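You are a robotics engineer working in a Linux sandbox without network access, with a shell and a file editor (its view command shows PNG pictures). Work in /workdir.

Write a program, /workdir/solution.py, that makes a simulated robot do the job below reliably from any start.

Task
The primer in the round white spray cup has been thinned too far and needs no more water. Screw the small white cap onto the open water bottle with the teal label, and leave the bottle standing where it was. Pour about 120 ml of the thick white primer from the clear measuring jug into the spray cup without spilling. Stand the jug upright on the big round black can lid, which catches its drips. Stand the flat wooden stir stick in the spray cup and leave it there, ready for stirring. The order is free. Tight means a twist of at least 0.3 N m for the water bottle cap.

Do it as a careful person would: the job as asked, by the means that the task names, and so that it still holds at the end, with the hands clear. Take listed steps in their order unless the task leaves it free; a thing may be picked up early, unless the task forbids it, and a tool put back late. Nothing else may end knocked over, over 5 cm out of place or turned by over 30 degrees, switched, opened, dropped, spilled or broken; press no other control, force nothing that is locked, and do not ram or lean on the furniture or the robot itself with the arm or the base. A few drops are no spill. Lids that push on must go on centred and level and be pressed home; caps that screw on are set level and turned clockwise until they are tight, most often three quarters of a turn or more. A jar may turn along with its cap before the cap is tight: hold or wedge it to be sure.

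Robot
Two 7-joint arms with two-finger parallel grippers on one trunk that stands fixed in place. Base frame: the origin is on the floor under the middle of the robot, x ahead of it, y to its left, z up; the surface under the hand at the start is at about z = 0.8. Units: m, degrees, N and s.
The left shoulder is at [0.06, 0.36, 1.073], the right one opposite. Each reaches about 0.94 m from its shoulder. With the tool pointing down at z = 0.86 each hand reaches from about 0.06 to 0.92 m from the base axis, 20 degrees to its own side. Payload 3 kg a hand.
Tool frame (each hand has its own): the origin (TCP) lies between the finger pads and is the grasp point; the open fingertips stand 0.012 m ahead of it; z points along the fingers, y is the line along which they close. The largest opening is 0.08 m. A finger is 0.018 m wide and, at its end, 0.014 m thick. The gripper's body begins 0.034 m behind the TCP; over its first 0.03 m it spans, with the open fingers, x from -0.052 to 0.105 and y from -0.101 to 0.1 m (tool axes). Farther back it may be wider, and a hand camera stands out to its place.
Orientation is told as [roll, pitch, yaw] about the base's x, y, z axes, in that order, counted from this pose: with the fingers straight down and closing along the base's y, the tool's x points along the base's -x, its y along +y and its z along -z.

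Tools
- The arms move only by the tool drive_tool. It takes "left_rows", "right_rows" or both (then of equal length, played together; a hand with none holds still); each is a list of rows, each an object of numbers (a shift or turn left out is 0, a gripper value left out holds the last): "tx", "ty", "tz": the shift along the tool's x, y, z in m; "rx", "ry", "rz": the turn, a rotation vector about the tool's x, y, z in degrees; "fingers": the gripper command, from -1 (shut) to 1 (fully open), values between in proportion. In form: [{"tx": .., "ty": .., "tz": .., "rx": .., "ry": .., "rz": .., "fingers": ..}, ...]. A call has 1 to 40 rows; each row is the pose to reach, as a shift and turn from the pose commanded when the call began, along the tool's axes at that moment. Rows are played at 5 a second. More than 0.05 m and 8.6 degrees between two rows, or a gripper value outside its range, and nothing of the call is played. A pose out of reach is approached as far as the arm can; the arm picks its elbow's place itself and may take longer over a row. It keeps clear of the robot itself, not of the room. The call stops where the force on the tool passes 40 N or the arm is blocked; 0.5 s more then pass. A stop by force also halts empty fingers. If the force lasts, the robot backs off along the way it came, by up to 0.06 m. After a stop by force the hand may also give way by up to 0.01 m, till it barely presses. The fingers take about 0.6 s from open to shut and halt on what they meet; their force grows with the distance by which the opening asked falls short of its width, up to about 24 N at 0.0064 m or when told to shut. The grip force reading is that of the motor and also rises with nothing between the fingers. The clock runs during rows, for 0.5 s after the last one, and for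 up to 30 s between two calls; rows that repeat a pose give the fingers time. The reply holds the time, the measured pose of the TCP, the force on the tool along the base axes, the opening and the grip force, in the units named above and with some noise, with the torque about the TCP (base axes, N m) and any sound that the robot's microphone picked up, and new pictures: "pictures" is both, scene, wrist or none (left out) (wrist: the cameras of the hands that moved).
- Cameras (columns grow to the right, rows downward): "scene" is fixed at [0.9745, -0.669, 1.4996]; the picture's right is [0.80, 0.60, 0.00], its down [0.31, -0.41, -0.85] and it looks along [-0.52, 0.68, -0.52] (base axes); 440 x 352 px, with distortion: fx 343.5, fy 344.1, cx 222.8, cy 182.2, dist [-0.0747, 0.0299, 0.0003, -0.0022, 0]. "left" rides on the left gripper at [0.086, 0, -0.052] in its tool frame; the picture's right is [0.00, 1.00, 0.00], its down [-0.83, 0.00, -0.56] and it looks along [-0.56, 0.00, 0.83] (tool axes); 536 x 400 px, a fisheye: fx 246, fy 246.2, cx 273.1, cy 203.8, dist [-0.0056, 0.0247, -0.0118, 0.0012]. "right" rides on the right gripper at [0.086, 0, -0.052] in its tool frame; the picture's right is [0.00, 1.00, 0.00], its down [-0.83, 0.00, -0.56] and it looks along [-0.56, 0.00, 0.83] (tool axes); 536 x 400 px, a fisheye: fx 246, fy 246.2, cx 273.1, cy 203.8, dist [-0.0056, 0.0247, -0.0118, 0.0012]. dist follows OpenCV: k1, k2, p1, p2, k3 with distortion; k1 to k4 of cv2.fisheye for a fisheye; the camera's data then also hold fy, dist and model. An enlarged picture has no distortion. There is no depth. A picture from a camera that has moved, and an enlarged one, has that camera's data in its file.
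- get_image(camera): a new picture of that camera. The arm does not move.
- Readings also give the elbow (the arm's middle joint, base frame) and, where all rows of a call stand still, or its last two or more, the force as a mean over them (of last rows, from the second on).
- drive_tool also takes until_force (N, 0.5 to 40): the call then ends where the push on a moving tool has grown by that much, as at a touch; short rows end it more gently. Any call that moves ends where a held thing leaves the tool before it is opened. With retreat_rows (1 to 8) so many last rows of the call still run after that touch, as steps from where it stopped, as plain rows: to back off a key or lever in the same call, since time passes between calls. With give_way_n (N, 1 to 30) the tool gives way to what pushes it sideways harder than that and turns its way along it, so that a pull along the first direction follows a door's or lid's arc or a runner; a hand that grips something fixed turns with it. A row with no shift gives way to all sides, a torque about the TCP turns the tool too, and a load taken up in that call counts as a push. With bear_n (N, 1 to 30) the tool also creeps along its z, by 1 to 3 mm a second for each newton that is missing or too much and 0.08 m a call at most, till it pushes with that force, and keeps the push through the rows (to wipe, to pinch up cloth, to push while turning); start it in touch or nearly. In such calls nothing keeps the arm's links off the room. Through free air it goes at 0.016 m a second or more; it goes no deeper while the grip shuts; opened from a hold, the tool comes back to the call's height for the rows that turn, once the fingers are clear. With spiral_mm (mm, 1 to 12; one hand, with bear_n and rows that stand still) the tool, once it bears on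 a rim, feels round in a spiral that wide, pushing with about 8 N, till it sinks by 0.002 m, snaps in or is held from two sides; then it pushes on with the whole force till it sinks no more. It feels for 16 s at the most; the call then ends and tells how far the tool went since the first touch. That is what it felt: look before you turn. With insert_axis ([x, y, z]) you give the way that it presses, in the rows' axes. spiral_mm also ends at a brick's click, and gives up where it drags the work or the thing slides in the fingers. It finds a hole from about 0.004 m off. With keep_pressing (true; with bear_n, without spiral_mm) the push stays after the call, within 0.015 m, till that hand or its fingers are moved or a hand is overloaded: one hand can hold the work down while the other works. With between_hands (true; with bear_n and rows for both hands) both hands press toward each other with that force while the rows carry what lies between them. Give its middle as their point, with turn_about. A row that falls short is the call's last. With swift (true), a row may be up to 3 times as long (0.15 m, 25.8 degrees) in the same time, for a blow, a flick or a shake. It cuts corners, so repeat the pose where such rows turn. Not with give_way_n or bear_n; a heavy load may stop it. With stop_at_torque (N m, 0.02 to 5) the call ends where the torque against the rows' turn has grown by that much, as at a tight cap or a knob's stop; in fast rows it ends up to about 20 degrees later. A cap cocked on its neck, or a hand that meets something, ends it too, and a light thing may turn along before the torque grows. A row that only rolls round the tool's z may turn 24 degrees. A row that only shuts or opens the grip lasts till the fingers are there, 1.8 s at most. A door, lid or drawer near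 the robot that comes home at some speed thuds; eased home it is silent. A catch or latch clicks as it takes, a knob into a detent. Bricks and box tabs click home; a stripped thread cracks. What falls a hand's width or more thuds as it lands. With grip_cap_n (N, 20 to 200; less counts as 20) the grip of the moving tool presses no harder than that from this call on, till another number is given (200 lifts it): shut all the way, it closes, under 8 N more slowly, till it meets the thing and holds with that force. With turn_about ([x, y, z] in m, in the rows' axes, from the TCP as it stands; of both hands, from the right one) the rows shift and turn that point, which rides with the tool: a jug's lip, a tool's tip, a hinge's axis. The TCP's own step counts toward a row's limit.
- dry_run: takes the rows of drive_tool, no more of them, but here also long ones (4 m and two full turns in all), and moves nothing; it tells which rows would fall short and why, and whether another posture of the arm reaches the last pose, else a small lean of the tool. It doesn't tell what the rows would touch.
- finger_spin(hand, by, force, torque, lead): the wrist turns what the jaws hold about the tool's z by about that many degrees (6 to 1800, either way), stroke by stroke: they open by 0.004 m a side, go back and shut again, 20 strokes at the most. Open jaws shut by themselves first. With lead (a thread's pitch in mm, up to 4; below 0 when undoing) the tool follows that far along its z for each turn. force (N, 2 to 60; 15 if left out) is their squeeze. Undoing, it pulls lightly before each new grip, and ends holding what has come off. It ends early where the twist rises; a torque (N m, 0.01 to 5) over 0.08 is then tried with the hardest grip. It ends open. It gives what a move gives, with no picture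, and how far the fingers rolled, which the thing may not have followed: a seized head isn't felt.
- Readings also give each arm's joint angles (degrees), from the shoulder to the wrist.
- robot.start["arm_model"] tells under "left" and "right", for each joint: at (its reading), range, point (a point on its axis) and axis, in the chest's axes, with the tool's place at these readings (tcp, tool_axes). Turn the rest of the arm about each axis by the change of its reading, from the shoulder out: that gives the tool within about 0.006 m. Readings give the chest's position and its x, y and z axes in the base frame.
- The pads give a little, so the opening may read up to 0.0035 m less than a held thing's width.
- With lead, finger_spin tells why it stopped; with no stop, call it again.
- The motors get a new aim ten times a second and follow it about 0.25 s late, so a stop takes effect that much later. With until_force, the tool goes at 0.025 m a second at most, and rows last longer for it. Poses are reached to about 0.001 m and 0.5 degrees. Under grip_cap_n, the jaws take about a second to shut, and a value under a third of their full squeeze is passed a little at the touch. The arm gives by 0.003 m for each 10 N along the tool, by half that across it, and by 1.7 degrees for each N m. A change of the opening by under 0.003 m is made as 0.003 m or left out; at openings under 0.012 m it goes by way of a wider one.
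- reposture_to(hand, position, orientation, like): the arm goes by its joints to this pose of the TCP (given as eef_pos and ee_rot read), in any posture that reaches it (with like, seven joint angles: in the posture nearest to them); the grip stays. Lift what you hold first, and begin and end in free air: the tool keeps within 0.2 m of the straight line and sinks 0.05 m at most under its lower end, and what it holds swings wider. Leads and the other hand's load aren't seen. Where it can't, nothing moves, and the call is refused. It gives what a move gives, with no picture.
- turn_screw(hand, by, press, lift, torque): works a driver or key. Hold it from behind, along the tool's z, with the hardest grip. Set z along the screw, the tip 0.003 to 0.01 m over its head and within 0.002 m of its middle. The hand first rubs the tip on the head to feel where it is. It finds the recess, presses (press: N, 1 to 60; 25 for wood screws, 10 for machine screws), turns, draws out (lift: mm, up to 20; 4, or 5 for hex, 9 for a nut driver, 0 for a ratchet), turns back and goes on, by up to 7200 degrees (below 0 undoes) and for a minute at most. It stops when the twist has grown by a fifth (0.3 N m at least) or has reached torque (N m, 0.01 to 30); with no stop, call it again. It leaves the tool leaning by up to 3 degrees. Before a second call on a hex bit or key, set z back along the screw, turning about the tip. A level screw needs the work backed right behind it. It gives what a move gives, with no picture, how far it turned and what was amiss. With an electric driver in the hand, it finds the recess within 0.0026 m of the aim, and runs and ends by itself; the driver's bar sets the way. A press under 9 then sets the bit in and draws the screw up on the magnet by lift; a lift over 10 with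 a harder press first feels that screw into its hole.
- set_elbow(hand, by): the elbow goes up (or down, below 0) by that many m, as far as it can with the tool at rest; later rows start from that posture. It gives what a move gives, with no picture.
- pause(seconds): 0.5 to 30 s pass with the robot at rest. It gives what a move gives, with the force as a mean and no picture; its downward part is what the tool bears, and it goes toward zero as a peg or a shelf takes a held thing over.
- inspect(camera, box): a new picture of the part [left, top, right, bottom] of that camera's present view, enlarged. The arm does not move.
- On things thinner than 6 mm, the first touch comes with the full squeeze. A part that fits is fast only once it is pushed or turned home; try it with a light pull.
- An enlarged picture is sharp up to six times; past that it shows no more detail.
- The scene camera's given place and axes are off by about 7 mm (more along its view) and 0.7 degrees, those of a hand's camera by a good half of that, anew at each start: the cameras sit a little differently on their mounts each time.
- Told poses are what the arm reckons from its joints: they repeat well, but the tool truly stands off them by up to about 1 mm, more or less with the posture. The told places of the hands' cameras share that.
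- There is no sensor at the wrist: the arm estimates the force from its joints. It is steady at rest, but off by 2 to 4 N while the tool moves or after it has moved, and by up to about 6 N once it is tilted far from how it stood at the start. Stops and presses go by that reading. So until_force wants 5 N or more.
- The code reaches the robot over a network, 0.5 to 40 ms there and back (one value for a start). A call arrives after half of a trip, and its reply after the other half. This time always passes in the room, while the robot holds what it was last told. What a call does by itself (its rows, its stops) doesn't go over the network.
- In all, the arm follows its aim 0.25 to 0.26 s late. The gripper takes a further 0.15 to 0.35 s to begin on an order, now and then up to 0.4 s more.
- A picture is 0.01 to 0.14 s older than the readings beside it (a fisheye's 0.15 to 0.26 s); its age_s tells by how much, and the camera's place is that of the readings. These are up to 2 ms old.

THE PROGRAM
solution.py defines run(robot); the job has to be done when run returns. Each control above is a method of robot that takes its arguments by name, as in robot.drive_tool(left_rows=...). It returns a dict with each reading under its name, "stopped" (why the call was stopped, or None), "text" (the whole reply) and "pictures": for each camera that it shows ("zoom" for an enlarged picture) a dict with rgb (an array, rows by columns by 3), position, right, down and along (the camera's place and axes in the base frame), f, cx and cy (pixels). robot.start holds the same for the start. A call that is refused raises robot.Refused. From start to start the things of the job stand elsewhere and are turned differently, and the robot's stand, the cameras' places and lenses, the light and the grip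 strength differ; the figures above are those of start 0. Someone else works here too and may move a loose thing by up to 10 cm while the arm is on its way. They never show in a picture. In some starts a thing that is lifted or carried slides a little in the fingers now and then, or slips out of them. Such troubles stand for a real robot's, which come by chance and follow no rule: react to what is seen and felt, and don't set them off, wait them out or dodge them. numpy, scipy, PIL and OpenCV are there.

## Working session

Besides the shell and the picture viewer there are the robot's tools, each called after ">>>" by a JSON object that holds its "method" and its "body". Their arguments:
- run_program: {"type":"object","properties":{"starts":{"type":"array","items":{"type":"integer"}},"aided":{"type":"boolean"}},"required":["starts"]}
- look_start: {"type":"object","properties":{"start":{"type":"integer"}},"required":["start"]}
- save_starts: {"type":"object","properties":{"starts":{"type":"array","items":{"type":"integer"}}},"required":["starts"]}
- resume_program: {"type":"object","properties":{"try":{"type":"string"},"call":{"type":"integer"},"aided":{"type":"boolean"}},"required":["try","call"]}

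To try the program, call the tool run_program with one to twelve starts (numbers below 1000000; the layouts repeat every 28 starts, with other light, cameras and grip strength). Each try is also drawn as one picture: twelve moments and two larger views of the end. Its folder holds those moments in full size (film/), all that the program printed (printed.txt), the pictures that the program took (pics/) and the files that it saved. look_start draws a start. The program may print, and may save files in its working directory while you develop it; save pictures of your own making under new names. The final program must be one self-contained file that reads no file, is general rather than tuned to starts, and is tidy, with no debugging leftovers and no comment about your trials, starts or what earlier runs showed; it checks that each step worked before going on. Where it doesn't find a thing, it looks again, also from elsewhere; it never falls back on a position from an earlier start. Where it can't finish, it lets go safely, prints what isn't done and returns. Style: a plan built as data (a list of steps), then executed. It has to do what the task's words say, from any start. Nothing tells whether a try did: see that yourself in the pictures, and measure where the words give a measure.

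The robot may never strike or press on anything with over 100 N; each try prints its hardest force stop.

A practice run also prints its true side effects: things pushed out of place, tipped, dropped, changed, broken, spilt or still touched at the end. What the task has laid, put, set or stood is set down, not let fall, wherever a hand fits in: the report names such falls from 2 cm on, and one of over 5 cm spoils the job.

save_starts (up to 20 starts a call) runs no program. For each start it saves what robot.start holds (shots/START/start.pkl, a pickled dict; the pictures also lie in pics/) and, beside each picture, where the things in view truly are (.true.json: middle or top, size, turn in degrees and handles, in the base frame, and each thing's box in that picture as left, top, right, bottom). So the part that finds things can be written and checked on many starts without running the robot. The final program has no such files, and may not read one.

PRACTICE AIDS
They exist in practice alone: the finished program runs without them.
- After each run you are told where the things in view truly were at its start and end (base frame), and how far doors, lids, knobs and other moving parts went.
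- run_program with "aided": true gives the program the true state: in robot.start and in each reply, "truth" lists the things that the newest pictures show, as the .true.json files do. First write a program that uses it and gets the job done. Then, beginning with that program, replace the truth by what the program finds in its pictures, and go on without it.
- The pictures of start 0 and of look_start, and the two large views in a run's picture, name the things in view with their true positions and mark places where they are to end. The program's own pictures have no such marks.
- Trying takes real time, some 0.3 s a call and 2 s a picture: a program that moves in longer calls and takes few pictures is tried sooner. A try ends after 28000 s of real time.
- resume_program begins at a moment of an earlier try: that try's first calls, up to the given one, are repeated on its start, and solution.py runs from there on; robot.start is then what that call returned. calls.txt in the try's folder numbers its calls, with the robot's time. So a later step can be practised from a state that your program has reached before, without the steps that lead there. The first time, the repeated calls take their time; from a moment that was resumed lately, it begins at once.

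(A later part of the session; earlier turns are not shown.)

```bash
cd /workdir; wc -l parts/*.py; cat parts/70_primer.py
```

```text
   97 parts/10_geometry.py
  127 parts/20_view.py
  391 parts/30_find.py
  179 parts/40_reach.py
   26 parts/45_liquid.py
  100 parts/50_rig.py
  319 parts/60_bench.py
  173 parts/70_primer.py
  184 parts/75_cap.py
  120 parts/80_stick.py
   50 parts/90_run.py
 1766 total


# ----------------------------------------------------------------------------- pouring the primer

PORTION, PORTION_SLACK = 120.0, 12.0             # ml
LID_TOP = BENCH + 0.008


def jug_grip(around, lean, flipped):
    """The tool in the jug's frame when it pinches the wall `around` degrees from the handle."""
    out, height = heading(180 + around), JUG_TOP - (0.028 - 0.00035 * abs(lean))
    z = unit(-Z - 0.066 * out)
    y = unit(out - z * (out @ z)) * (-1 if flipped else 1)
    z = turn(y, lean) @ z
    return Pose((bore(height) + 0.001) * out + height * Z, np.column_stack([np.cross(y, z), y, z]))


def sag(grip, volume):
    """By how many degrees the tilted jug hangs farther over than the hand that holds it."""
    return 0.0036 * volume - 0.02 * abs(math.degrees(math.asin(grip.R[2, 0])))


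def pouring(cup, way, tilt, above=0.022):
    """The jug with its spout over the cup's mouth, pointing along the azimuth `way`."""
    spout = Pose(at(cup.p, CUP_TOP + above) + 0.002 * heading(way), turn(Z, way) @ turn(Y, tilt))
    return spout @ Pose((-SPOUT_TIP, 0, -JUG_TOP))


def hanging(jug):
    """The jug a little above this place, tilted so that it hangs below the fingers and does not pry them open."""
    return jug @ Pose((0.05, 0, 0.03), turn(Y, 25)) @ Pose(-0.05 * X)


class Primer:
    """Pours by the jug's tilt, measures by the level left in it, and stands the jug on the lid."""

    def __init__(self, bench):
        self.bench, self.rig = bench, bench.rig
        self.hand = self.grip = self.way = self.level = None
        self.full = self.left = None             # ml in the jug at first and now
        self.pours, self.spout_is_clear = 0, False

    def is_poured(self):
        return self.full is not None and self.full - self.left > PORTION - PORTION_SLACK

    def is_on_lid(self):
        things = self.bench.things
        return "jug" in things and "lid" in things and apart(things["jug"].p, things["lid"].p) < 0.02

    def examine_jug(self):
        """Look straight down into the jug for its place, its spout and the primer's level."""
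        bench = self.bench
        bench.need("jug", "lid")
        foot, lid = bench.things["jug"].p, bench.things["lid"].p
        foot = at(foot, LID_TOP if apart(foot, lid) < 0.084 else BENCH)
        hand = nearest_hand(lid)                 # one camera measures before and after, so that its error cancels
        if apart(shoulder(hand), foot) > 0.75:
            hand = OTHER[hand]
        bench.park(OTHER[hand])
        bench.hover(hand, foot, 1.17)
        view = self.rig.zoom(hand, foot + 0.13 * Z, 0.098)
        found, self.level, share = fit_primer(view, Pose(foot))
        expect(share > 0.5 and apart(found, foot) < 0.02, "the jug is not where it was")
        spout, lead = fit_spout(view, found)
        bench.things["jug"], self.spout_is_clear = Pose(found, turn(Z, spout)), lead > 0.05
        self.left = millilitres(self.level)
        self.full = self.full or self.left
        print(f"the jug holds {self.left:.0f} ml")

    def grips(self, hand):
        """The ways for a hand to take the jug and later stand it on the lid, each with its cost."""
        expect(self.spout_is_clear, "the jug's spout cannot be made out")
        things, fingers = self.bench.things, hand_points(0.03)
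        lid = [Pose(at(things["lid"].p, LID_TOP), turn(Z, yaw)) for yaw in range(0, 360, 30)]
        for around, lean, flipped in itertools.product((26, -26, 51, -51), (0, 12, -12, 22, -22), (False, True)):
            grip = jug_grip(around, lean, flipped)
            grasp = things["jug"] @ grip
            cost = (abs(around) / 50 + abs(lean) / 60 + strain(hand, grasp, grasp + 0.23 * Z)
                    + min(strain(hand, jug @ grip, jug @ grip + 0.22 * Z) for jug in lid)
                    + crowding(clearance(things, grasp @ fingers, ["jug"]), 0.006, 0.03))
            if cost < math.inf:
                yield cost, grip

    def plan_pour(self):
        bench = self.bench
        bench.need("jug", "cup", "lid", "bottle")
        bench.examine_cup()
        bench.park(*SIDES)
        jug, cup, options = bench.things["jug"], bench.things["cup"], []
        for hand in SIDES:
            home = azimuth(shoulder(hand) - cup.p)
            for (cost, grip), way in itertools.product(self.grips(hand), home + np.arange(-90, 91, 15)):
                poses = [pouring(cup, way, 45, 0.19), pouring(cup, way, 52), pouring(cup, way, 78)]
                cost += strain(hand, *(pose @ grip for pose in poses)) + abs(abs(way - home) - 50) / 200
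                if cost < math.inf:
                    points = np.concatenate([grip @ HAND_BODY[::3], JUG_BODY[::2]])
                    gap = min(clearance(bench.things, pose @ points, ["jug", "cup"]) for pose in poses)
                    options.append((cost + crowding(gap, 0.015, 0.06), hand, grip, way))

        def way_of(hand, grip, way):
            load = np.concatenate([OPEN_HAND, grip.inverse() @ JUG_BODY])
            return (bench.way_to(hand, jug @ grip) + bench.way_to(hand, pouring(cup, way, 45, 0.06) @ grip, load, jug @ grip)
                    + [pouring(cup, way, tilt) @ grip for tilt in (52, 78)])

        self.hand, self.grip, self.way = bench.choose(options, way_of, "pour")

    def plan_carry(self):
        bench = self.bench
        bench.park(*SIDES)
        jug, options = bench.things["jug"], [(cost, hand, grip) for hand in SIDES for cost, grip in self.grips(hand)]
        self.hand, self.grip = bench.choose(options, lambda hand, grip: bench.way_to(hand, jug @ grip), "the jug")

    def take_jug(self):
        bench, rig, hand = self.bench, self.rig, self.hand
        grasp = bench.things["jug"] @ self.grip
        rig.move(hand, bench.way_to(hand, grasp + 0.05 * Z), opening=0.028)
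        bench.confirm("jug", rig.look(hand))
        bench.take(hand, "jug", grasp, (0.002, 0.009), JUG_BODY)
        self.check_hold()
        rig.move(hand, bench.way_to(hand, grasp)[:1], pace=0.6)
        self.check_hold()

    def check_hold(self):
        """Set the upright jug down again if the primer's surface shows that it has slid in the fingers."""
        rig, hand = self.rig, self.hand
        _, level, share = fit_primer(rig.look(hand), rig.tool(hand) @ self.grip.inverse())
        if share > 0.5 and level < self.level - 0.01:
            self.bench.put_down(hand)
            raise Trouble("the jug slid in the fingers and was set down again")

    def tip_jug(self):
        """Tilt the jug over the cup just so far that the portion runs out, and wait until it has."""
        bench, rig, hand = self.bench, self.rig, self.hand
        cup = bench.things["cup"]
        keep = self.full - PORTION - 7 * max(0, self.pours - 1)       # aim lower where even a second pour fell short

        def tilted(*tilts, above=0.022):
            return [pouring(cup, self.way, tilt, above) @ self.grip for tilt in tilts]

        ready, tilt = tilt_keeping(self.left) - 9, tilt_keeping(keep) - sag(self.grip, keep)
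        for way, pace in ((bench.way_to(hand, *tilted(45, above=0.06)), 0.6), (tilted(ready), 0.3)):
            rig.move(hand, way, pace=pace)
            view = bench.watch(OTHER[hand], cup.p + 0.06 * Z)
            view.hide(rig.tool(hand) @ self.grip.inverse() @ JUG_BODY)
            bench.confirm("cup", view)
        try:
            rig.move(hand, tilted(*np.linspace(ready, tilt - 1, 30)[1:]))
            for _ in range(3):                   # the last degree in short steps, since the arm tends to overshoot
                rig.call("pause", seconds=1.5)
                if (rig.tool(hand) @ self.grip.inverse()).R[2, 2] > math.cos(math.radians(tilt - 0.2)):
                    rig.move(hand, tilted(tilt - 0.2))
            rig.call("pause", seconds=12)
            self.pours += 1
        finally:
            rig.follow({hand: tilted(ready)}, pace=0.25)
            rig.call("pause", seconds=4)         # the last drips fall into the cup
        rig.move(hand, tilted(45, above=0.06), pace=0.3, settle=0)

    def stand_jug(self):
        bench, rig, hand, grip = self.bench, self.rig, self.hand, self.grip
        lid, points, options = bench.things["lid"], np.concatenate([grip @ HAND_BODY[::2], JUG_BODY]), []
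        for yaw in range(0, 360, 15):
            jug = Pose(at(lid.p, LID_TOP), turn(Z, yaw))
            gap = min(clearance(bench.things, pose @ points, ["lid", "stick"]) for pose in (jug, hanging(jug)))
            cost = strain(hand, jug @ grip, hanging(jug) @ grip, hanging(jug) @ grip + 0.19 * Z)
            options.append((cost + bench.turning(hand, jug @ grip) + crowding(gap, 0.01, 0.06), hand, jug))
        _, jug = bench.choose(options, lambda hand, jug: bench.way_to(hand, hanging(jug) @ grip) + [jug @ grip], "the lid")
        rig.move(hand, bench.way_to(hand, hanging(jug) @ grip), pace=0.6)
        bench.confirm("lid", bench.watch(OTHER[hand], lid.p))
        rig.move(hand, [jug @ grip + 0.03 * Z], pace=0.4)
        bench.lower(hand, jug @ grip, 0.004)
        bench.release(hand)
        bench.things["jug"] = jug
```

```bash
cd /workdir; cat parts/40_reach.py; cat dev/t_plan.py; cat dev/build.sh
```

```text
# ----------------------------------------------------------------------------- reach and clearance

SIDES = {"left": 1, "right": -1}
OTHER = {"left": "right", "right": "left"}
WRIST = np.array([0, 0, -0.207])                 # the wrist's middle on the tool's axis
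CAMERA = np.array([0.086, 0, -0.052])

# Things as upright cylinders: (offset along the thing's x, radius, height).
BULK = {
    "cup": [(0, 0.068, 0.075), (0, 0.06, 0.092), (0, 0.052, 0.106), (0, 0.042, 0.12)],
    "bottle": [(0, 0.031, 0.145), (0, 0.028, 0.165), (0, 0.022, 0.18), (0, 0.016, 0.203)],
    "jug": [(0, 0.06, 0.145), (0.052, 0.02, 0.145), (-0.072, 0.012, 0.139), (-0.09, 0.012, 0.137)],
    "can": [(0, 0.09, 0.19)],
    "lid": [(0, 0.084, 0.009)],
    "cap": [(0, 0.015, 0.01)],
    "stick": [(x, 0.015, 0.004) for x in np.linspace(0.014, 0.291, 16)],
    "stood stick": [(0, 0.1, 0.31)],
}


def shoulder(hand):
    return np.array([0.06, 0.36 * SIDES[hand], 1.073])


def spare_reach(hand, tool):
    """How much farther the arm could stretch than this pose asks."""
    way = shoulder(hand) - tool @ WRIST
    along = way @ tool.R[:, 2]
    return 0.719 - math.hypot(along, np.linalg.norm(way - along * tool.R[:, 2]) - 0.088)


def wrist_roll(hand, tool):
    """The tool's yaw, counted on within the last joint's travel, and how far it is from that travel's middle."""
    z = tool.R[:, 2]
    upright = turn(np.cross(z, -Z) + 1e-9 * X, math.degrees(math.acos(np.clip(-z[2], -1, 1))))
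    middle = azimuth(tool.p - shoulder(hand)) - 45 * SIDES[hand]
    off = wrap(azimuth(-(upright @ tool.R[:, 0])) - middle)
    return middle + off, off


def box_points(*ranges, spacing=0.011):
    """Points over the faces of a box."""
    axes = [np.linspace(low, high, 1 + math.ceil(abs(high - low) / spacing)) for low, high in ranges]
    return np.array([p for p in itertools.product(*axes) if any(v in r for v, r in zip(p, ranges))])


def tube_points(radius, low, high, spacing=0.02):
    return circle(np.linspace(low, high, 1 + math.ceil((high - low) / spacing))[:, None] * Z, radius, 20).reshape(-1, 3)


HAND_BODY = np.concatenate([
    box_points((-0.02, 0.02), (-0.102, 0.102), (-0.103, -0.034), spacing=0.014),
    box_points((-0.053, -0.03), (-0.016, 0.016), (-0.078, -0.04)),
    box_points((0.075, 0.108), (-0.013, 0.013), (-0.085, -0.048)),
    box_points((0.02, 0.075), (-0.013, 0.013), (-0.11, -0.08), spacing=0.02),
    box_points((-0.03, 0.03), (-0.104, 0.104), (-0.148, -0.106), spacing=0.025),
    tube_points(0.048, -0.28, -0.105)])
JUG_BODY = np.concatenate([circle(h * Z, bore(h) + 0.002, 28) for h in np.linspace(0, JUG_TOP, 9)]
                          + [box_points((-0.101, -0.087), (-0.011, 0.011), (0.035, 0.138)), [(SPOUT_TIP, 0, JUG_TOP)]])


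def finger_points(opening):
    half = opening / 2
    finger = np.concatenate([box_points((-0.009, 0.009), (half, half + 0.014), (-0.008, 0.012)),
                             box_points((-0.011, 0.011), (half + 0.006, half + 0.027), (-0.034, -0.01))])
    return np.concatenate([finger, finger * (1, -1, 1)])


def hand_points(opening):
    return np.concatenate([HAND_BODY, finger_points(opening)])


def front(name, pose):
    """The least x that a thing reaches to."""
    return min((pose @ (offset * X))[0] - radius for offset, radius, _ in BULK[name])


def clearance(things, points, but=()):
    """The least gap between points (or balls, with a radius each) and the things not named in `but`."""
    least = 1.0
    for name, pose in things.items():
        if name not in but:
            offset, radius, height = np.transpose(BULK[name])
            axes = pose @ (offset[:, None] * X)
            out = np.hypot(points[:, :1] - axes[:, 0], points[:, 1:2] - axes[:, 1]) - radius
            up = points[:, 2:3] - axes[:, 2] - height
            gaps = np.where((out > 0) & (up > 0), np.hypot(out, up), np.maximum(out, up))
            least = min(least, (gaps - points[:, 3:].sum(1, keepdims=True)).min())
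    return least


HAND_BALLS = np.array([(0, y, -0.068, 0.042) for y in (-0.07, -0.025, 0.025, 0.07)]
                      + [(0.09, 0, -0.066, 0.028), (-0.04, 0, -0.06, 0.026), (0, 0, -0.13, 0.05),
                         (0, -0.065, -0.127, 0.04), (0, 0.065, -0.127, 0.04)])


class Arm:
    """An arm's joints, which follow the tool with the least motion, as the robot's do."""

    def __init__(self, hand, model, chest):
        self.inward, self.zero = -SIDES[hand], np.radians(model["at"])
        self.low, self.high = np.radians(model["range"]).T
        self.points, self.axes = chest @ model["point"], unit(model["axis"]) @ chest.R.T
        self.tool = chest @ Pose(model["tcp"], Rotation.from_matrix(np.transpose(model["tool_axes"])).as_matrix())

    def frames(self, joints):
        """A point on each joint's axis, those axes, and the tool."""
        turns = Rotation.from_rotvec(self.axes * (joints - self.zero)[:, None]).as_matrix()
        p, R, points, axes = np.zeros(3), np.eye(3), np.empty((7, 3)), np.empty((7, 3))
        for k in range(7):
            points[k], axes[k], R = p + R @ self.points[k], R @ self.axes[k], R @ turns[k]
            p = points[k] - R @ self.points[k]
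        return points, axes, Pose(p, R) @ self.tool

    def track(self, joints, goal):
        """The joints after a short step of the tool to `goal`, or None where they cannot follow."""
        for _ in range(8):
            points, axes, tool = self.frames(joints)
            miss = np.concatenate([goal.p - tool.p, 0.5 * np.cross(tool.R.T, goal.R.T).sum(0)])
            if np.abs(miss).max() < 0.0015:
                return joints
            slope = np.hstack([np.cross(axes, tool.p - points), axes]).T
            for _ in range(2):
                step = slope.T @ np.linalg.solve(slope @ slope.T + 1e-4 * np.eye(6), miss)
                stuck = ((joints >= self.high) & (step > 0)) | ((joints <= self.low) & (step < 0))
                if not stuck.any():
                    break
                slope[:, stuck] = 0
            joints = np.clip(joints + step * min(1.0, 0.3 / np.abs(step).max()), self.low, self.high)
        return None

    def balls(self, joints):
        """The arm's links and then its hand as balls (x, y, z, radius)."""
        points, axes, tool = self.frames(joints)
        elbow, wrist, side = points[3], points[4], self.inward * axes[5]       # the forearm bulges on its inner side
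        fore = axes[4] * np.sign(axes[4] @ (elbow - wrist))
        links = [(*points[1], 0.09)] + [(*(points[1] + (points[2] - points[1]) * share), 0.07) for share in (0.3, 0.6, 0.9)]
        links += [(*(elbow + aside * axes[3]), 0.062) for aside in (-0.05, 0.05)]
        links += [(*(wrist + back * fore + aside * side), radius) for back, aside, radius in
                  ((0.33, 0, 0.06), (0.24, 0, 0.06), (0.17, 0.045, 0.055), (0.085, 0.08, 0.04), (0, 0.095, 0.052),
                   (0, 0.05, 0.052), (0, 0, 0.055))]
        links += [(*(tool @ (depth * Z)), 0.05) for depth in (-0.19, -0.24)]
        return np.vstack([links, np.column_stack([tool @ HAND_BALLS[:, :3], HAND_BALLS[:, 3]])])


def sweep(hand, start, goal, stride=0.16, swing=25):
    """Poses from start to goal that turn the way the wrist can; a plain yaw keeps what is held level."""
    yaw = wrist_roll(hand, goal)[0] - wrist_roll(hand, start)[0]
    rest = Pose(goal.p, turn(Z, -yaw) @ goal.R)
    shift, angle = start.gap(rest)
    count = 1 + int(max(shift / stride, (abs(yaw) + angle) / swing))
    steps = [(share, start.toward(rest, share)) for share in np.arange(1, count + 1) / count]
    return [Pose(pose.p, turn(Z, yaw * share) @ pose.R) for share, pose in steps]


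def paced(start, waypoints, pace=1.0):
    """The way through the waypoints in steps that fit a row; a lower pace makes them shorter."""
    steps = []
    for here, there in zip([start, *waypoints], waypoints):
        shift, angle = here.gap(there)
        count = math.ceil(max(shift / 0.042, angle / 7.5) / pace - 0.01)
        steps += [here.toward(there, (k + 1) / count) for k in range(count)]
    return steps


def still_ahead(here, steps):
    """The steps of a way from the nearest one on."""
    return steps[np.argmin([np.dot(here.gap(step), (1, 0.005)) for step in steps]):]


def raised(pose, points, floor):
    """The pose, lifted if need be so that all these points of the tool are above the floor."""
    return pose + max(0.0, floor - (pose @ points)[:, 2].min()) * Z


def rest_pose(hand):
    return Pose((0.34, 0.54 * SIDES[hand], 1.24), DOWN)
# offline planning test with a fake rig that tracks by the arm model
exec(open('/workdir/dev/t_spot.py').read().split("if __name__")[0])
from reach import truth
class FakeRig(Rig):
    def __init__(s,S):
        chest=Pose(S['chest position'],np.transpose(S['chest axes'])); s.arms={h:Arm(h,S['arm_model'][h],chest) for h in SIDES}
        s.q={h:np.radians(S[h+'_joint angles']) for h in SIDES}; s.state={}; s.w={h:0.08 for h in SIDES}; s.mount={h:np.zeros(6) for h in SIDES}
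    def tool(s,h): return s.arms[h].frames(s.q[h])[2]
    def joints(s,h): return s.q[h]
    def opening(s,h): return s.w[h]
    def can_follow(s,w): return True
    def follow(s,paths,pace=1,opening=None,settle=2,**o):
        for h,w in paths.items():
            for p in paced(s.tool(h),w):
                q=s.arms[h].track(s.q[h],p)
                if q is None: OUT.append('SHORT '+sys._getframe(1).f_code.co_name+'<'+sys._getframe(2).f_code.co_name); return 'short'
                s.q[h]=q
    def call(s,name,**a):
        if name=='reposture_to': s.q[a['hand']]=np.radians(a['like']); s.follow({a['hand']:[Pose(a['position'],DOWN)]}); OUT.append('repo')
        if name=='finger_spin': CAPPED.append(1)
        if 'spiral_mm' in a: s.follow({'right':[s.tool('right')+0.004*Z]})
        return {'stopped':'torque asked','fingers rolled':250}
    def grip(s,h,o): return {'take_jug':0.005}.get(sys._getframe(2).f_code.co_name,0.029 if o==0 else 0.054)
    def look(s,h): pass
    def zoom(s,*a): return type('V',(),{'hide':lambda *a:0})()
def say(*a): pass
OUT=[]; LEVEL=[0.047]
fit_round=lambda v,n,g:(g,0 if g.p[2]>0.9 and not CAPPED else 1); CAPPED=[]; refit=lambda v,n,g:(g,1); fit_primer=lambda v,g:(g.p,LEVEL[0],1); fit_neck=lambda v,g,s=0:(g,1); fit_stick=lambda v,g:(g,1); fit_held_cap=lambda v:(np.array([0,0,.0128]),1)
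ring_contrast=lambda v,c,a,b:(1 if a<b else FLIP.pop() if FLIP else 0); FLIP=[]; fit_cup=lambda v,g:(g,1); fit_held_stick=lambda v,g:(g,1); spot_stood_stick=lambda a,v,c:1
print_=print
def print(*a,**k):
    if "holds" not in str(a[0]): print_(*a,**k)
def fakebench(i):
    S=pickle.load(open(f'shots/{i}/start.pkl','rb')); T=truth(i); j=Bench.__new__(Bench); j.rig=FakeRig(S); j.rest_joints={}; j.held={}; j.doubted={}
    j.things={n:tpose(T,n) for n in NM if NM[n] in T}
    j.things['cap']=j.things['lid']+(-0.01,-0.53,0); x0=j.things['cap'].p[0]
    j.survey=lambda:expect(False,'survey wanted'); j.is_bare=lambda p:x0-0.11<p[0]<x0+0.075
    for h in SIDES:
        j.rig.follow({h:sweep(h,j.rig.tool(h),rest_pose(h))}); j.rest_joints[h]=j.rig.q[h]
    return j
_ch=Bench.choose
def choose(self,options,way_of,what,then=()):
    t0=time.time(); o=_ch(self,options,way_of,what,then); c=[x[0] for x in options if all(a is b or np.isscalar(a) and a==b for a,b in zip(x[1:],o))][0]
    r=self.rehearse(o[0],way_of(*o))[0]
    if 'look' not in what: OUT.append('%s[%s] %.1f+%.1f'%(what[-7:],o[0][0],c,r)+(' a%.3f s%d'%(o[1].p[0],o[3]) if 'stand the stick' in what else ' ar%.0f le%.0f'%(wrap(azimuth(o[1].p)-180),np.degrees(np.arcsin(o[1].R[2,0]))) if what=='pour' else ' l%d'%o[2] if 'the cap' in what else ' %s'%o[2].p[:2].round(2) if 'free' in what else '')+(' %.0fs'%(time.time()-t0) if time.time()-t0>3 else ''))
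    return o
Bench.choose=choose
if __name__=='__main__':
  for i in map(int,sys.argv[1:]):
    j=fakebench(i); FLIP[:]=[1]*int(os.environ.get("FLIP",0)); OUT.clear(); CAPPED.clear(); t0=time.time()
    fit_spout=lambda v,f:(yaw_of(j.things['jug']),1)
    plan=make_plan(j)
    for step in plan[:1]+([] if os.environ.get('POUR') else plan[2:]):
        if os.environ.get('CAP') and step is not plan[2]:
            j.things['jug']=j.things['lid']; continue
        try:
            for a in [step.look,*step.actions,step.look]: a()
        except Trouble as e:
            OUT.append('FAIL '+a.__name__+' '+str(e)); j.held={}
            for h in SIDES: j.rig.q[h]=j.rest_joints[h]
    print(i,' | '.join(OUT),'%.0fs'%(time.time()-t0),flush=True)
#!/bin/bash
# build.sh [extra files...] -> solution.py
cd /workdir; cat parts/*.py "$@" > solution.py; python -m py_compile solution.py
```

```bash
cd /workdir; cat parts/50_rig.py parts/60_bench.py
```

```text
# ----------------------------------------------------------------------------- the robot

class Rig:
    """The robot with its latest readings, moved by poses in the base frame."""

    def __init__(self, robot):
        self.robot, self.state = robot, robot.start
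        self.mount = {hand: np.zeros(6) for hand in SIDES}
        self.lens = {hand: View(robot.start["pictures"][hand], self.tool(hand)) for hand in SIDES}
        chest = Pose(robot.start["chest position"], np.transpose(robot.start["chest axes"]))
        self.arms = {hand: Arm(hand, robot.start["arm_model"][hand], chest) for hand in SIDES}

    def call(self, name, **arguments):
        try:
            reply = getattr(self.robot, name)(**arguments)
        except self.robot.Refused as refusal:
            raise Trouble(f"{name} was refused: {refusal}") from refusal
        if "left_eef_pos" in reply:
            self.state = reply
        return reply

    def tool(self, hand):
        angles = Rotation.from_euler("xyz", self.state[f"{hand}_ee_rot"], degrees=True)
        return Pose(self.state[f"{hand}_eef_pos"], angles.as_matrix() @ DOWN)

    def opening(self, hand):
        return self.state[f"{hand}_width"]

    def joints(self, hand):
        return np.radians(self.state[f"{hand}_joint angles"])

    def rows(self, hand, poses, opening=None):
        now, rows, last = self.tool(hand), [], np.zeros(3)
        for pose in poses:
            short = now.turn_to(pose)
            around = short - 360 * short / max(np.linalg.norm(short), 1e-9)       # the same turn, the other way round
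            last = min(short, around, key=lambda rotation: np.linalg.norm(rotation - last))
            values = (*((pose.p - now.p) @ now.R), *last)
            rows.append(dict(zip(("tx", "ty", "tz", "rx", "ry", "rz"), map(float, values))))
            if opening is not None:
                rows[-1]["fingers"] = float(np.clip(opening / 0.04 - 1, -1, 1))
        return rows

    def can_follow(self, ways):
        """Whether the robot lets the hands go these ways, one hand after the other."""
        poses = {hand: [self.tool(hand)] for hand in ways}
        for mover, waypoints in ways.items():
            for hand, way in poses.items():
                way += waypoints if hand == mover else [way[-1]] * len(waypoints)
        reply = self.call("dry_run", **{f"{hand}_rows": self.rows(hand, way[1:41]) for hand, way in poses.items()})
        return not any("fall short" in key for key in reply)

    def follow(self, paths, pace=1.0, opening=None, settle=2, resumes=5, **options):
        """Lead each hand through its waypoints; returns why the move stopped early, or None."""
        steps = {hand: paced(self.tool(hand), waypoints, pace) for hand, waypoints in paths.items()}
        total = max(1, settle + max(map(len, steps.values())))
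        for hand, poses in steps.items():
            poses += [paths[hand][-1]] * (total - len(poses))
        for first in range(0, total, 40):
            rows = {f"{hand}_rows": self.rows(hand, poses[first:first + 40], opening) for hand, poses in steps.items()}
            stopped = self.call("drive_tool", **rows, **options)["stopped"]
            if not stopped:
                continue
            if not resumes or "left the tool" not in stopped or any(f"{hand} hand" in stopped for hand in paths):
                return stopped
            # The idle hand's light hold on the springy bottle can read as lost; that need not stop this move.
            paths = {hand: still_ahead(self.tool(hand), poses[first:]) for hand, poses in steps.items()}
            return self.follow(paths, pace, opening, settle, resumes - 1, **options)
        return None

    def move(self, hand, waypoints, **options):
        """Follow the waypoints and check that the hand got there."""
        stopped = self.follow({hand: waypoints}, **options)
        shift, angle = self.tool(hand).gap(waypoints[-1])
        if shift > 0.006 or angle > 3 or stopped:
            raise Trouble(f"the {hand} hand ended {shift:.3f} m and {angle:.0f} degrees off its goal: {stopped}")

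    def grip(self, hand, opening):
        """Drive the fingers to this opening; returns the opening they reach."""
        self.call("drive_tool", **{f"{hand}_rows": self.rows(hand, [self.tool(hand)] * 3, opening)})
        return self.opening(hand)

    def view(self, hand, picture):
        return View(picture, self.tool(hand), self.opening(hand), self.mount[hand])

    def look(self, hand):
        return self.view(hand, self.call("get_image", camera=hand)["pictures"][hand])

    def zoom(self, hand, centre, radius):
        """An enlarged picture of a ball of this radius."""
        lens = self.lens[hand]
        ball = centre + radius * np.concatenate([np.eye(3), -np.eye(3), unit(list(itertools.product((-1, 1), repeat=3)))])
        pixels = lens.project(lens.tool @ self.tool(hand).inverse() @ ball)
        size = np.array(lens.rgb.shape[1::-1])
        side = np.clip(np.ptp(pixels, axis=0).max(), 60, 300)
        corner = np.clip((pixels.min(0) + pixels.max(0) - side) / 2, 0, size - side)
        box = [int(v) for v in (*corner, *(corner + side))]
        return self.view(hand, self.call("inspect", camera=hand, box=box)["pictures"]["zoom"])


# ----------------------------------------------------------------------------- the bench

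SURVEY = [((0.46, 0.20, 1.14), 0, -34), ((0.60, 0.22, 1.17), 0, 0),       # the left hand's place, yaw and lean
          ((0.50, 0.25, 1.15), -80, 0), ((0.55, 0.25, 1.15), -165, 0)]
SURVEY_SHIFTS = [(0, 0, 0), (-0.08, 0.1, 0.03), (0.06, -0.03, 0.05)]
LEAST_EVIDENCE = {"cup": 0.42, "jug": 0.45, "lid": 0.35, "bottle": 0.28, "stick": 0.55, "cap": 0.4, "can": 0.12}
# For the last look before a thing is touched: how clearly it has to show, and how far off it may seem.
STILL_THERE = {"jug": (0.5, 0.006), "cap": (0.45, 0.004), "stick": (0.55, 0.006), "cup": (0.45, 0.025), "lid": (0.35, 0.025)}
FINGERTIP = 0.0128                               # the TCP's height with the fingertips just over a surface
SWING_HEIGHT = 1.2                               # from this height up, the hand may swing about as the joints take it
OPEN_HAND = hand_points(0.08)

# What a hand holds, where that stood, the tool's pose as it took it, and the points of both in the tool's frame.
Hold = namedtuple("Hold", "name stood grasp load")


def strain(hand, *tools):
    """A cost that grows as the arm nears its full stretch or reaches far across, or the wrist nears its stop."""
    cost = 0.0
    for tool in tools:
        reach, roll = spare_reach(hand, tool), abs(wrist_roll(hand, tool)[1])
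        if reach < 0.004 or roll > 170:
            return math.inf
        across = max(0.0, -SIDES[hand] * tool.p[1] - 0.15)
        cost = max(cost, max(0.0, 1 - reach / 0.07) ** 2 + max(0.0, roll / 110 - 1) + 6 * across)
    return cost


def crowding(gap, least, ample):
    """A cost for a clearance: none from `ample` on, unbearable under `least`."""
    return math.inf if gap < least else max(0.0, (ample - gap) / (ample - least))


def nearest_hand(place):
    return min(SIDES, key=lambda hand: apart(shoulder(hand), place))


class Bench:
    """What is known of the things on the bench, and how the hands get about over it."""

    def __init__(self, robot):
        self.rig = Rig(robot)
        self.things, self.held, self.doubted, self.rest_joints = {}, {}, {}, {}
        self.views, self.surveys = [], 0
        self.calibrated = dict.fromkeys(SIDES, False)

    def rehearse(self, hand, waypoints, beside=None):
        """The cost of a way for the arm's links and joints, and the joints at its end.

        `beside` gives the other arm's joints, if they will differ from what they are now.
        """
        arm, trail = self.rig.arms[hand], [self.rig.joints(hand)]
        for pose in paced(self.rig.tool(hand), waypoints, 2.0):
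            trail.append(arm.track(trail[-1], pose))
            if trail[-1] is None:
                return math.inf, None
        balls = np.array([arm.balls(joints) for joints in trail])
        other = self.rig.arms[OTHER[hand]].balls(self.rig.joints(OTHER[hand]) if beside is None else beside)
        between = np.linalg.norm(balls[..., None, :3] - other[:, :3], axis=-1) - balls[..., 3:] - other[:, 3]
        room = [min(clearance(self.things, links), (links[:, 2] - links[:, 3]).min() - BENCH)
                for links in balls[:, :-len(HAND_BALLS)]]
        slack = np.degrees(np.minimum(trail - arm.low, arm.high - trail).min(1))
        cost = 0.0
        for gaps, least, ample in ((room, 0.008, 0.05), (between.min((1, 2)), 0.015, 0.07), (slack, -1, 12)):
            cost += crowding(min(gaps), min(least, gaps[0] - 0.003), ample)       # a tight spot may always be left
        return cost, trail[-1]

    def choose(self, options, way_of, what, then=()):
        """The cheapest of the options (cost, hand, ...) whose way, `way_of(hand, ...)`, passes rehearsal and dry run.

        `then` is a way that has to be left open for the other hand.
        """
        queue = sorted((option[0], False, rank) for rank, option in enumerate(options) if option[0] < math.inf)[:300]
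        dry_runs = 0
        while queue and dry_runs < 40:
            cost, rehearsed, rank = heapq.heappop(queue)
            _, *option = options[rank]
            hand, way = option[0], way_of(*option)
            if rehearsed:
                dry_runs += 1
                if self.rig.can_follow({hand: way, OTHER[hand]: then} if then else {hand: way}):
                    return option
                continue
            extra, joints = self.rehearse(hand, way)
            if extra < math.inf and then:
                extra += self.rehearse(OTHER[hand], then, joints)[0]
            if extra < math.inf:
                heapq.heappush(queue, (cost + extra, True, rank))
        raise Trouble(f"no hand finds a way to {what}")

    def load(self, hand):
        return self.held[hand].load if hand in self.held else OPEN_HAND

    def way_to(self, hand, goal, load=None, start=None):
        """Waypoints that go up, across above everything on the bench, and down to the goal."""
        load = self.load(hand) if load is None else load
        floor = BENCH + 0.022 + max(height for name in ("bottle", *self.things) for _, _, height in BULK[name])
        first, last = (raised(pose, load, floor) for pose in (start or self.rig.tool(hand), goal))
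        return [first] + [raised(pose, load, floor) for pose in sweep(hand, first, last)] + [goal]

    def turning(self, hand, goal):
        """A small cost for rolling the wrist from where it is to this pose."""
        return abs(wrist_roll(hand, goal)[0] - wrist_roll(hand, self.rig.tool(hand))[0]) / 300

    def rest(self, hand):
        """Where a hand waits; a loaded one stays well over the bench, in case its load slips."""
        return rest_pose(hand) + 0.1 * X if hand in self.held else rest_pose(hand)

    def is_resting(self, hand):
        return apart(self.rig.tool(hand).p, self.rest(hand).p) < 0.01

    def rise(self, hand):
        """Lift the hand far above everything, on a slant if the arm cannot go straight up."""
        here, options = self.rig.tool(hand), []
        if here.p[2] > SWING_HEIGHT - 0.01:
            return
        for far, way in [(0, 0), *itertools.product((0.06, 0.12, 0.2), range(0, 360, 30))]:
            top = Pose(at(here.p + far * heading(way), SWING_HEIGHT), here.R)
            gaps = [clearance(self.things, pose @ self.load(hand)) for pose in [here, *paced(here, [top], 0.5)]]
            options.append((5 * far + crowding(min(gaps), min(0.004, gaps[0] - 0.002), 0.03), hand, top))
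        _, top = self.choose(options, lambda hand, top: [top], "get clear of the bench")
        self.rig.move(hand, [top], pace=0.5)

    def park(self, *hands):
        """Take these hands to their places of rest, with the arms in their usual posture."""
        rig = self.rig
        for hand in hands:
            rest = self.rest(hand)
            way = self.way_to(hand, rest)
            if not self.is_resting(hand) and self.rehearse(hand, way)[1] is not None:
                rig.follow({hand: way}, settle=0)
            like = self.rest_joints.setdefault(hand, rig.joints(hand))
            if not self.is_resting(hand) or np.degrees(np.abs(rig.joints(hand) - like).max()) > 25:
                self.rise(hand)
                with contextlib.suppress(Trouble):
                    rig.call("reposture_to", hand=hand, position=rest.p.tolist(), orientation=[0, 0, 0],
                             like=np.degrees(like).tolist())
            expect(self.is_resting(hand), f"the {hand} hand does not get to its place of rest")

    # ------------------------------------------------------------------------- looking

    def survey(self):
        """Look over the whole bench with the free hands, each time from other places, and note where things are."""
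        rig, views = self.rig, {hand: [] for hand in SIDES if hand not in self.held}
        shift = SURVEY_SHIFTS[self.surveys % len(SURVEY_SHIFTS)]
        if self.surveys:
            self.park(*views)
        self.surveys += 1
        for place, yaw, lean in SURVEY:
            goals = {hand: Pose(np.add(place, shift) * (1, SIDES[hand], 1), tool_axes(SIDES[hand] * yaw, lean))
                     for hand in views}
            rig.follow({hand: sweep(hand, rig.tool(hand), goal) for hand, goal in goals.items()},
                       opening=0.08, pictures="wrist")
            for hand in views:
                views[hand].append(rig.view(hand, rig.state["pictures"][hand]))
        rig.follow({hand: sweep(hand, rig.tool(hand), rest_pose(hand)) for hand in views}, settle=0)
        self.park(*views)
        for hand in views:
            if not self.calibrated[hand]:
                rig.mount[hand], self.calibrated[hand] = calibrate(views[hand])
        self.views = list(itertools.chain(*views.values()))
        self.note_things()

    def note_things(self):
        """Find the things in the survey's views; what one hand alone fails to see is taken to be still there."""
        known, carried = self.things, [hold.name for hold in self.held.values()]
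        self.things = {name: pose for name, pose in known.items() if name not in LEAST_EVIDENCE}
        for name in (name for name in LEAST_EVIDENCE if name not in carried):
            pose = self.search(name, known.get(name))
            if pose or (carried and name in known):
                self.things[name] = pose or known[name]

    def search(self, name, last):
        """Where the survey shows a thing, or None; a round one is first looked for at its last place."""
        if name == "stick":
            pose, strength = spot_stick(self.views)
            return pose if strength >= LEAST_EVIDENCE[name] else None
        taken = [(pose @ (offset * X), radius + 0.01) for other, pose in self.things.items()
                 if other in LEAST_EVIDENCE and {other, name} != {"jug", "lid"} for offset, radius, _ in BULK[other]]
        looks = ("jug", "used jug") if name == "jug" else (name,)
        areas = [((0.5, 1.3), WORK_AREA[1])] if name == "can" else [around(last.p, 0.03), WORK_AREA] if last else [WORK_AREA]
        for area in areas:
            pose, strength = max((spot(self.views, look, area, taken) for look in looks), key=lambda found: found[1])
            if strength >= LEAST_EVIDENCE[name]:
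                return pose if not last else last if apart(last.p, pose.p) < 0.01 else Pose(pose.p, last.R)
        return None

    def need(self, *names):
        """Make sure that these things have been found."""
        for _ in SURVEY_SHIFTS:
            if any(name not in self.things for name in names):
                self.survey()
        for name in names:
            expect(name in self.things, f"the {name} is nowhere to be seen")

    def hover(self, hand, place, height, lean=-18):
        """Bring the hand's camera straight above a place."""
        options = []
        for yaw in range(0, 360, 15):
            axes = tool_axes(yaw, lean)
            pose = Pose(at(place, height) - axes @ CAMERA, axes)
            cost = crowding(clearance(self.things, pose @ OPEN_HAND), 0.01, 0.02)
            options.append((cost + strain(hand, pose) + self.turning(hand, pose), hand, pose))
        _, pose = self.choose(options, self.way_to, "look down on its work")
        self.rig.move(hand, self.way_to(hand, pose))

    def watch(self, hand, centre):
        """An enlarged picture of a place, from a resting hand that is turned toward it."""
        rest = rest_pose(hand).p
        slant = math.degrees(math.atan2(apart(centre, rest), rest[2] - centre[2]))
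        goal = Pose(rest, tool_axes(azimuth(centre - rest), slant - 20))
        self.rig.follow({hand: sweep(hand, self.rig.tool(hand), goal)}, opening=0.08)
        return self.rig.zoom(hand, centre, 0.33 * np.linalg.norm(centre - rest))

    def confirm(self, name, view):
        """Check that nobody has moved a thing, unless it was doubted before and then found at the same place."""
        known, (least, slack) = self.things[name], STILL_THERE[name]
        if name in self.doubted and apart(self.doubted[name].p, known.p) < slack:
            return
        found, strength = refit(view, name, known)
        if strength < least or apart(found.p, known.p) > slack:
            self.doubted[name] = known
            raise Trouble(f"the {name} no longer shows where it was")

    def examine_cup(self):
        self.need("cup")
        cup = self.things["cup"]
        hand = nearest_hand(cup.p)
        self.park(OTHER[hand])
        way = at(cup.p - shoulder(hand), 0)
        place = shoulder(hand) + unit(way) * min(np.linalg.norm(way) - 0.06, 0.72)
        self.rig.move(hand, self.way_to(hand, Pose(at(place, 1.1), tool_axes(azimuth(way)))))
        found, strength = fit_cup(self.rig.zoom(hand, cup.p + 0.06 * Z, 0.1), cup)
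        expect(strength > 0.45, "the cup is not where it was")
        self.things["cup"] = found

    def is_bare(self, place):
        """Whether the last survey showed plain wood around this place; glare pales it in many of the views."""
        samples = [view.sample(circle(at(place, BENCH), 0.035, 16)) for view in self.views]
        return np.mean(sum(seen * ((woodiness(rgb) > 0.15) - 0.25) for rgb, seen in samples) > 0) > 0.9

    def hemmed_in(self, place):
        """A cost for a place where tall things leave a hand little room."""
        return 30 * max(0.0, 0.17 - clearance(self.things, at(place, BENCH)[None], ["stick", "lid", "cap"]))

    # ------------------------------------------------------------------------- taking and leaving

    def take(self, hand, name, grasp, widths, body):
        """Go down to a thing, whose points `body` gives in its own frame, shut the fingers and lift it a little."""
        rig = self.rig
        rig.move(hand, [grasp + 0.004 * Z], pace=0.15, until_force=8)
        rig.follow({hand: [grasp]}, pace=0.035, until_force=8)
        width, tool = rig.grip(hand, 0.0), rig.tool(hand)
        expect(widths[0] < width < widths[1], f"the fingers shut to {width:.4f} m, which is not the {name}")
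        stood = self.things.pop(name)
        load = np.concatenate([hand_points(width + 0.02), tool.inverse() @ stood @ body])
        self.held[hand] = Hold(name, stood, tool, load)
        rig.move(hand, [tool + 0.03 * Z], pace=0.25)
        expect(self.carries(hand), f"the {name} has slipped out of the fingers")

    def carries(self, hand):
        hold = self.held.get(hand)
        return bool(hold) and self.rig.opening(hand) > 0.002 and self.rig.tool(hand).gap(hold.grasp)[0] > 0.003

    def lower(self, hand, goal, beyond=0.0):
        """Lower the hand gently to this pose and so far beyond, or until it touches down."""
        self.rig.follow({hand: [goal + -beyond * Z]}, pace=0.035, until_force=5)

    def release(self, hand):
        """Open the fingers gently and draw them back."""
        rig, width = self.rig, self.rig.opening(hand)
        for more in (0.003, 0.007, 0.011, 0.025):
            rig.grip(hand, width + more)
        self.held.pop(hand, None)
        rig.follow({hand: [rig.tool(hand) @ Pose(-0.06 * Z)]}, pace=0.3, settle=0)

    def put_down(self, hand, drawback=lambda shift: 0.0):
        """Set what the hand carries on a free place near its old one; `drawback` adds a cost for each shift."""
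        hold, here, options = self.held[hand], self.rig.tool(hand), []
        edge = min((front(name, pose) + 0.02 for name, pose in self.things.items()), default=math.inf)
        to_edge = max(0.0, front(hold.name, hold.stood) - edge)       # the bench is known to reach so far toward the robot

        def gap(poses):
            return min(clearance(self.things, pose @ hold.load) for pose in poses)

        for far, way in [(0, 0), *itertools.product((0.04, 0.08, 0.12, 0.16, 0.2, 0.25, 0.3, 0.36), range(0, 360, 15))]:
            shift = far * heading(way)
            goal = hold.grasp + shift
            if not far or (shift[0] > -to_edge - 0.001 and self.is_bare(goal.p)):
                above = goal + 0.02 * Z
                awkward = strain(hand, goal) + crowding(gap([goal, goal + 0.05 * Z]), 0.004, 0.025)
                cost = 3 * far + drawback(shift) + min(awkward, 20)
                options.append((cost + 0.5, hand, self.way_to(hand, above), goal))
                if here.gap(hold.grasp)[0] < 0.05:
                    options.append((cost + crowding(gap(paced(here, [above], 0.5)), 0.003, 0.02), hand, [above], goal))
        _, _, waypoints, goal = options[0]
        with contextlib.suppress(Trouble):
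            _, waypoints, goal = self.choose(options, lambda hand, waypoints, goal: waypoints + [goal], "a free place")
        if not self.rig.follow({hand: waypoints}, pace=0.4):
            self.lower(hand, goal, 0.01 if hold.name == "jug" else -0.001)
            self.things[hold.name] = hold.stood + (goal.p - hold.grasp.p)
        self.release(hand)

    def clear_hands(self):
        """Let go, set down whatever is still carried, and take both hands to rest."""
        rig = self.rig
        for hand in sorted(SIDES, key=lambda hand: -rig.tool(hand).p[2]):
            if self.carries(hand):
                aside = Pose(self.rest(hand).p, self.held[hand].grasp.R)
                rig.follow({hand: self.way_to(hand, Pose(aside.p, turn(Z, -wrist_roll(hand, aside)[1]) @ aside.R))}, pace=0.6)
            if not self.carries(hand) and (hand in self.held or not self.is_resting(hand)):
                self.release(hand)
                self.park(hand)
        for hand in list(self.held):
            self.survey()
            self.put_down(hand)
            self.park(hand)
```

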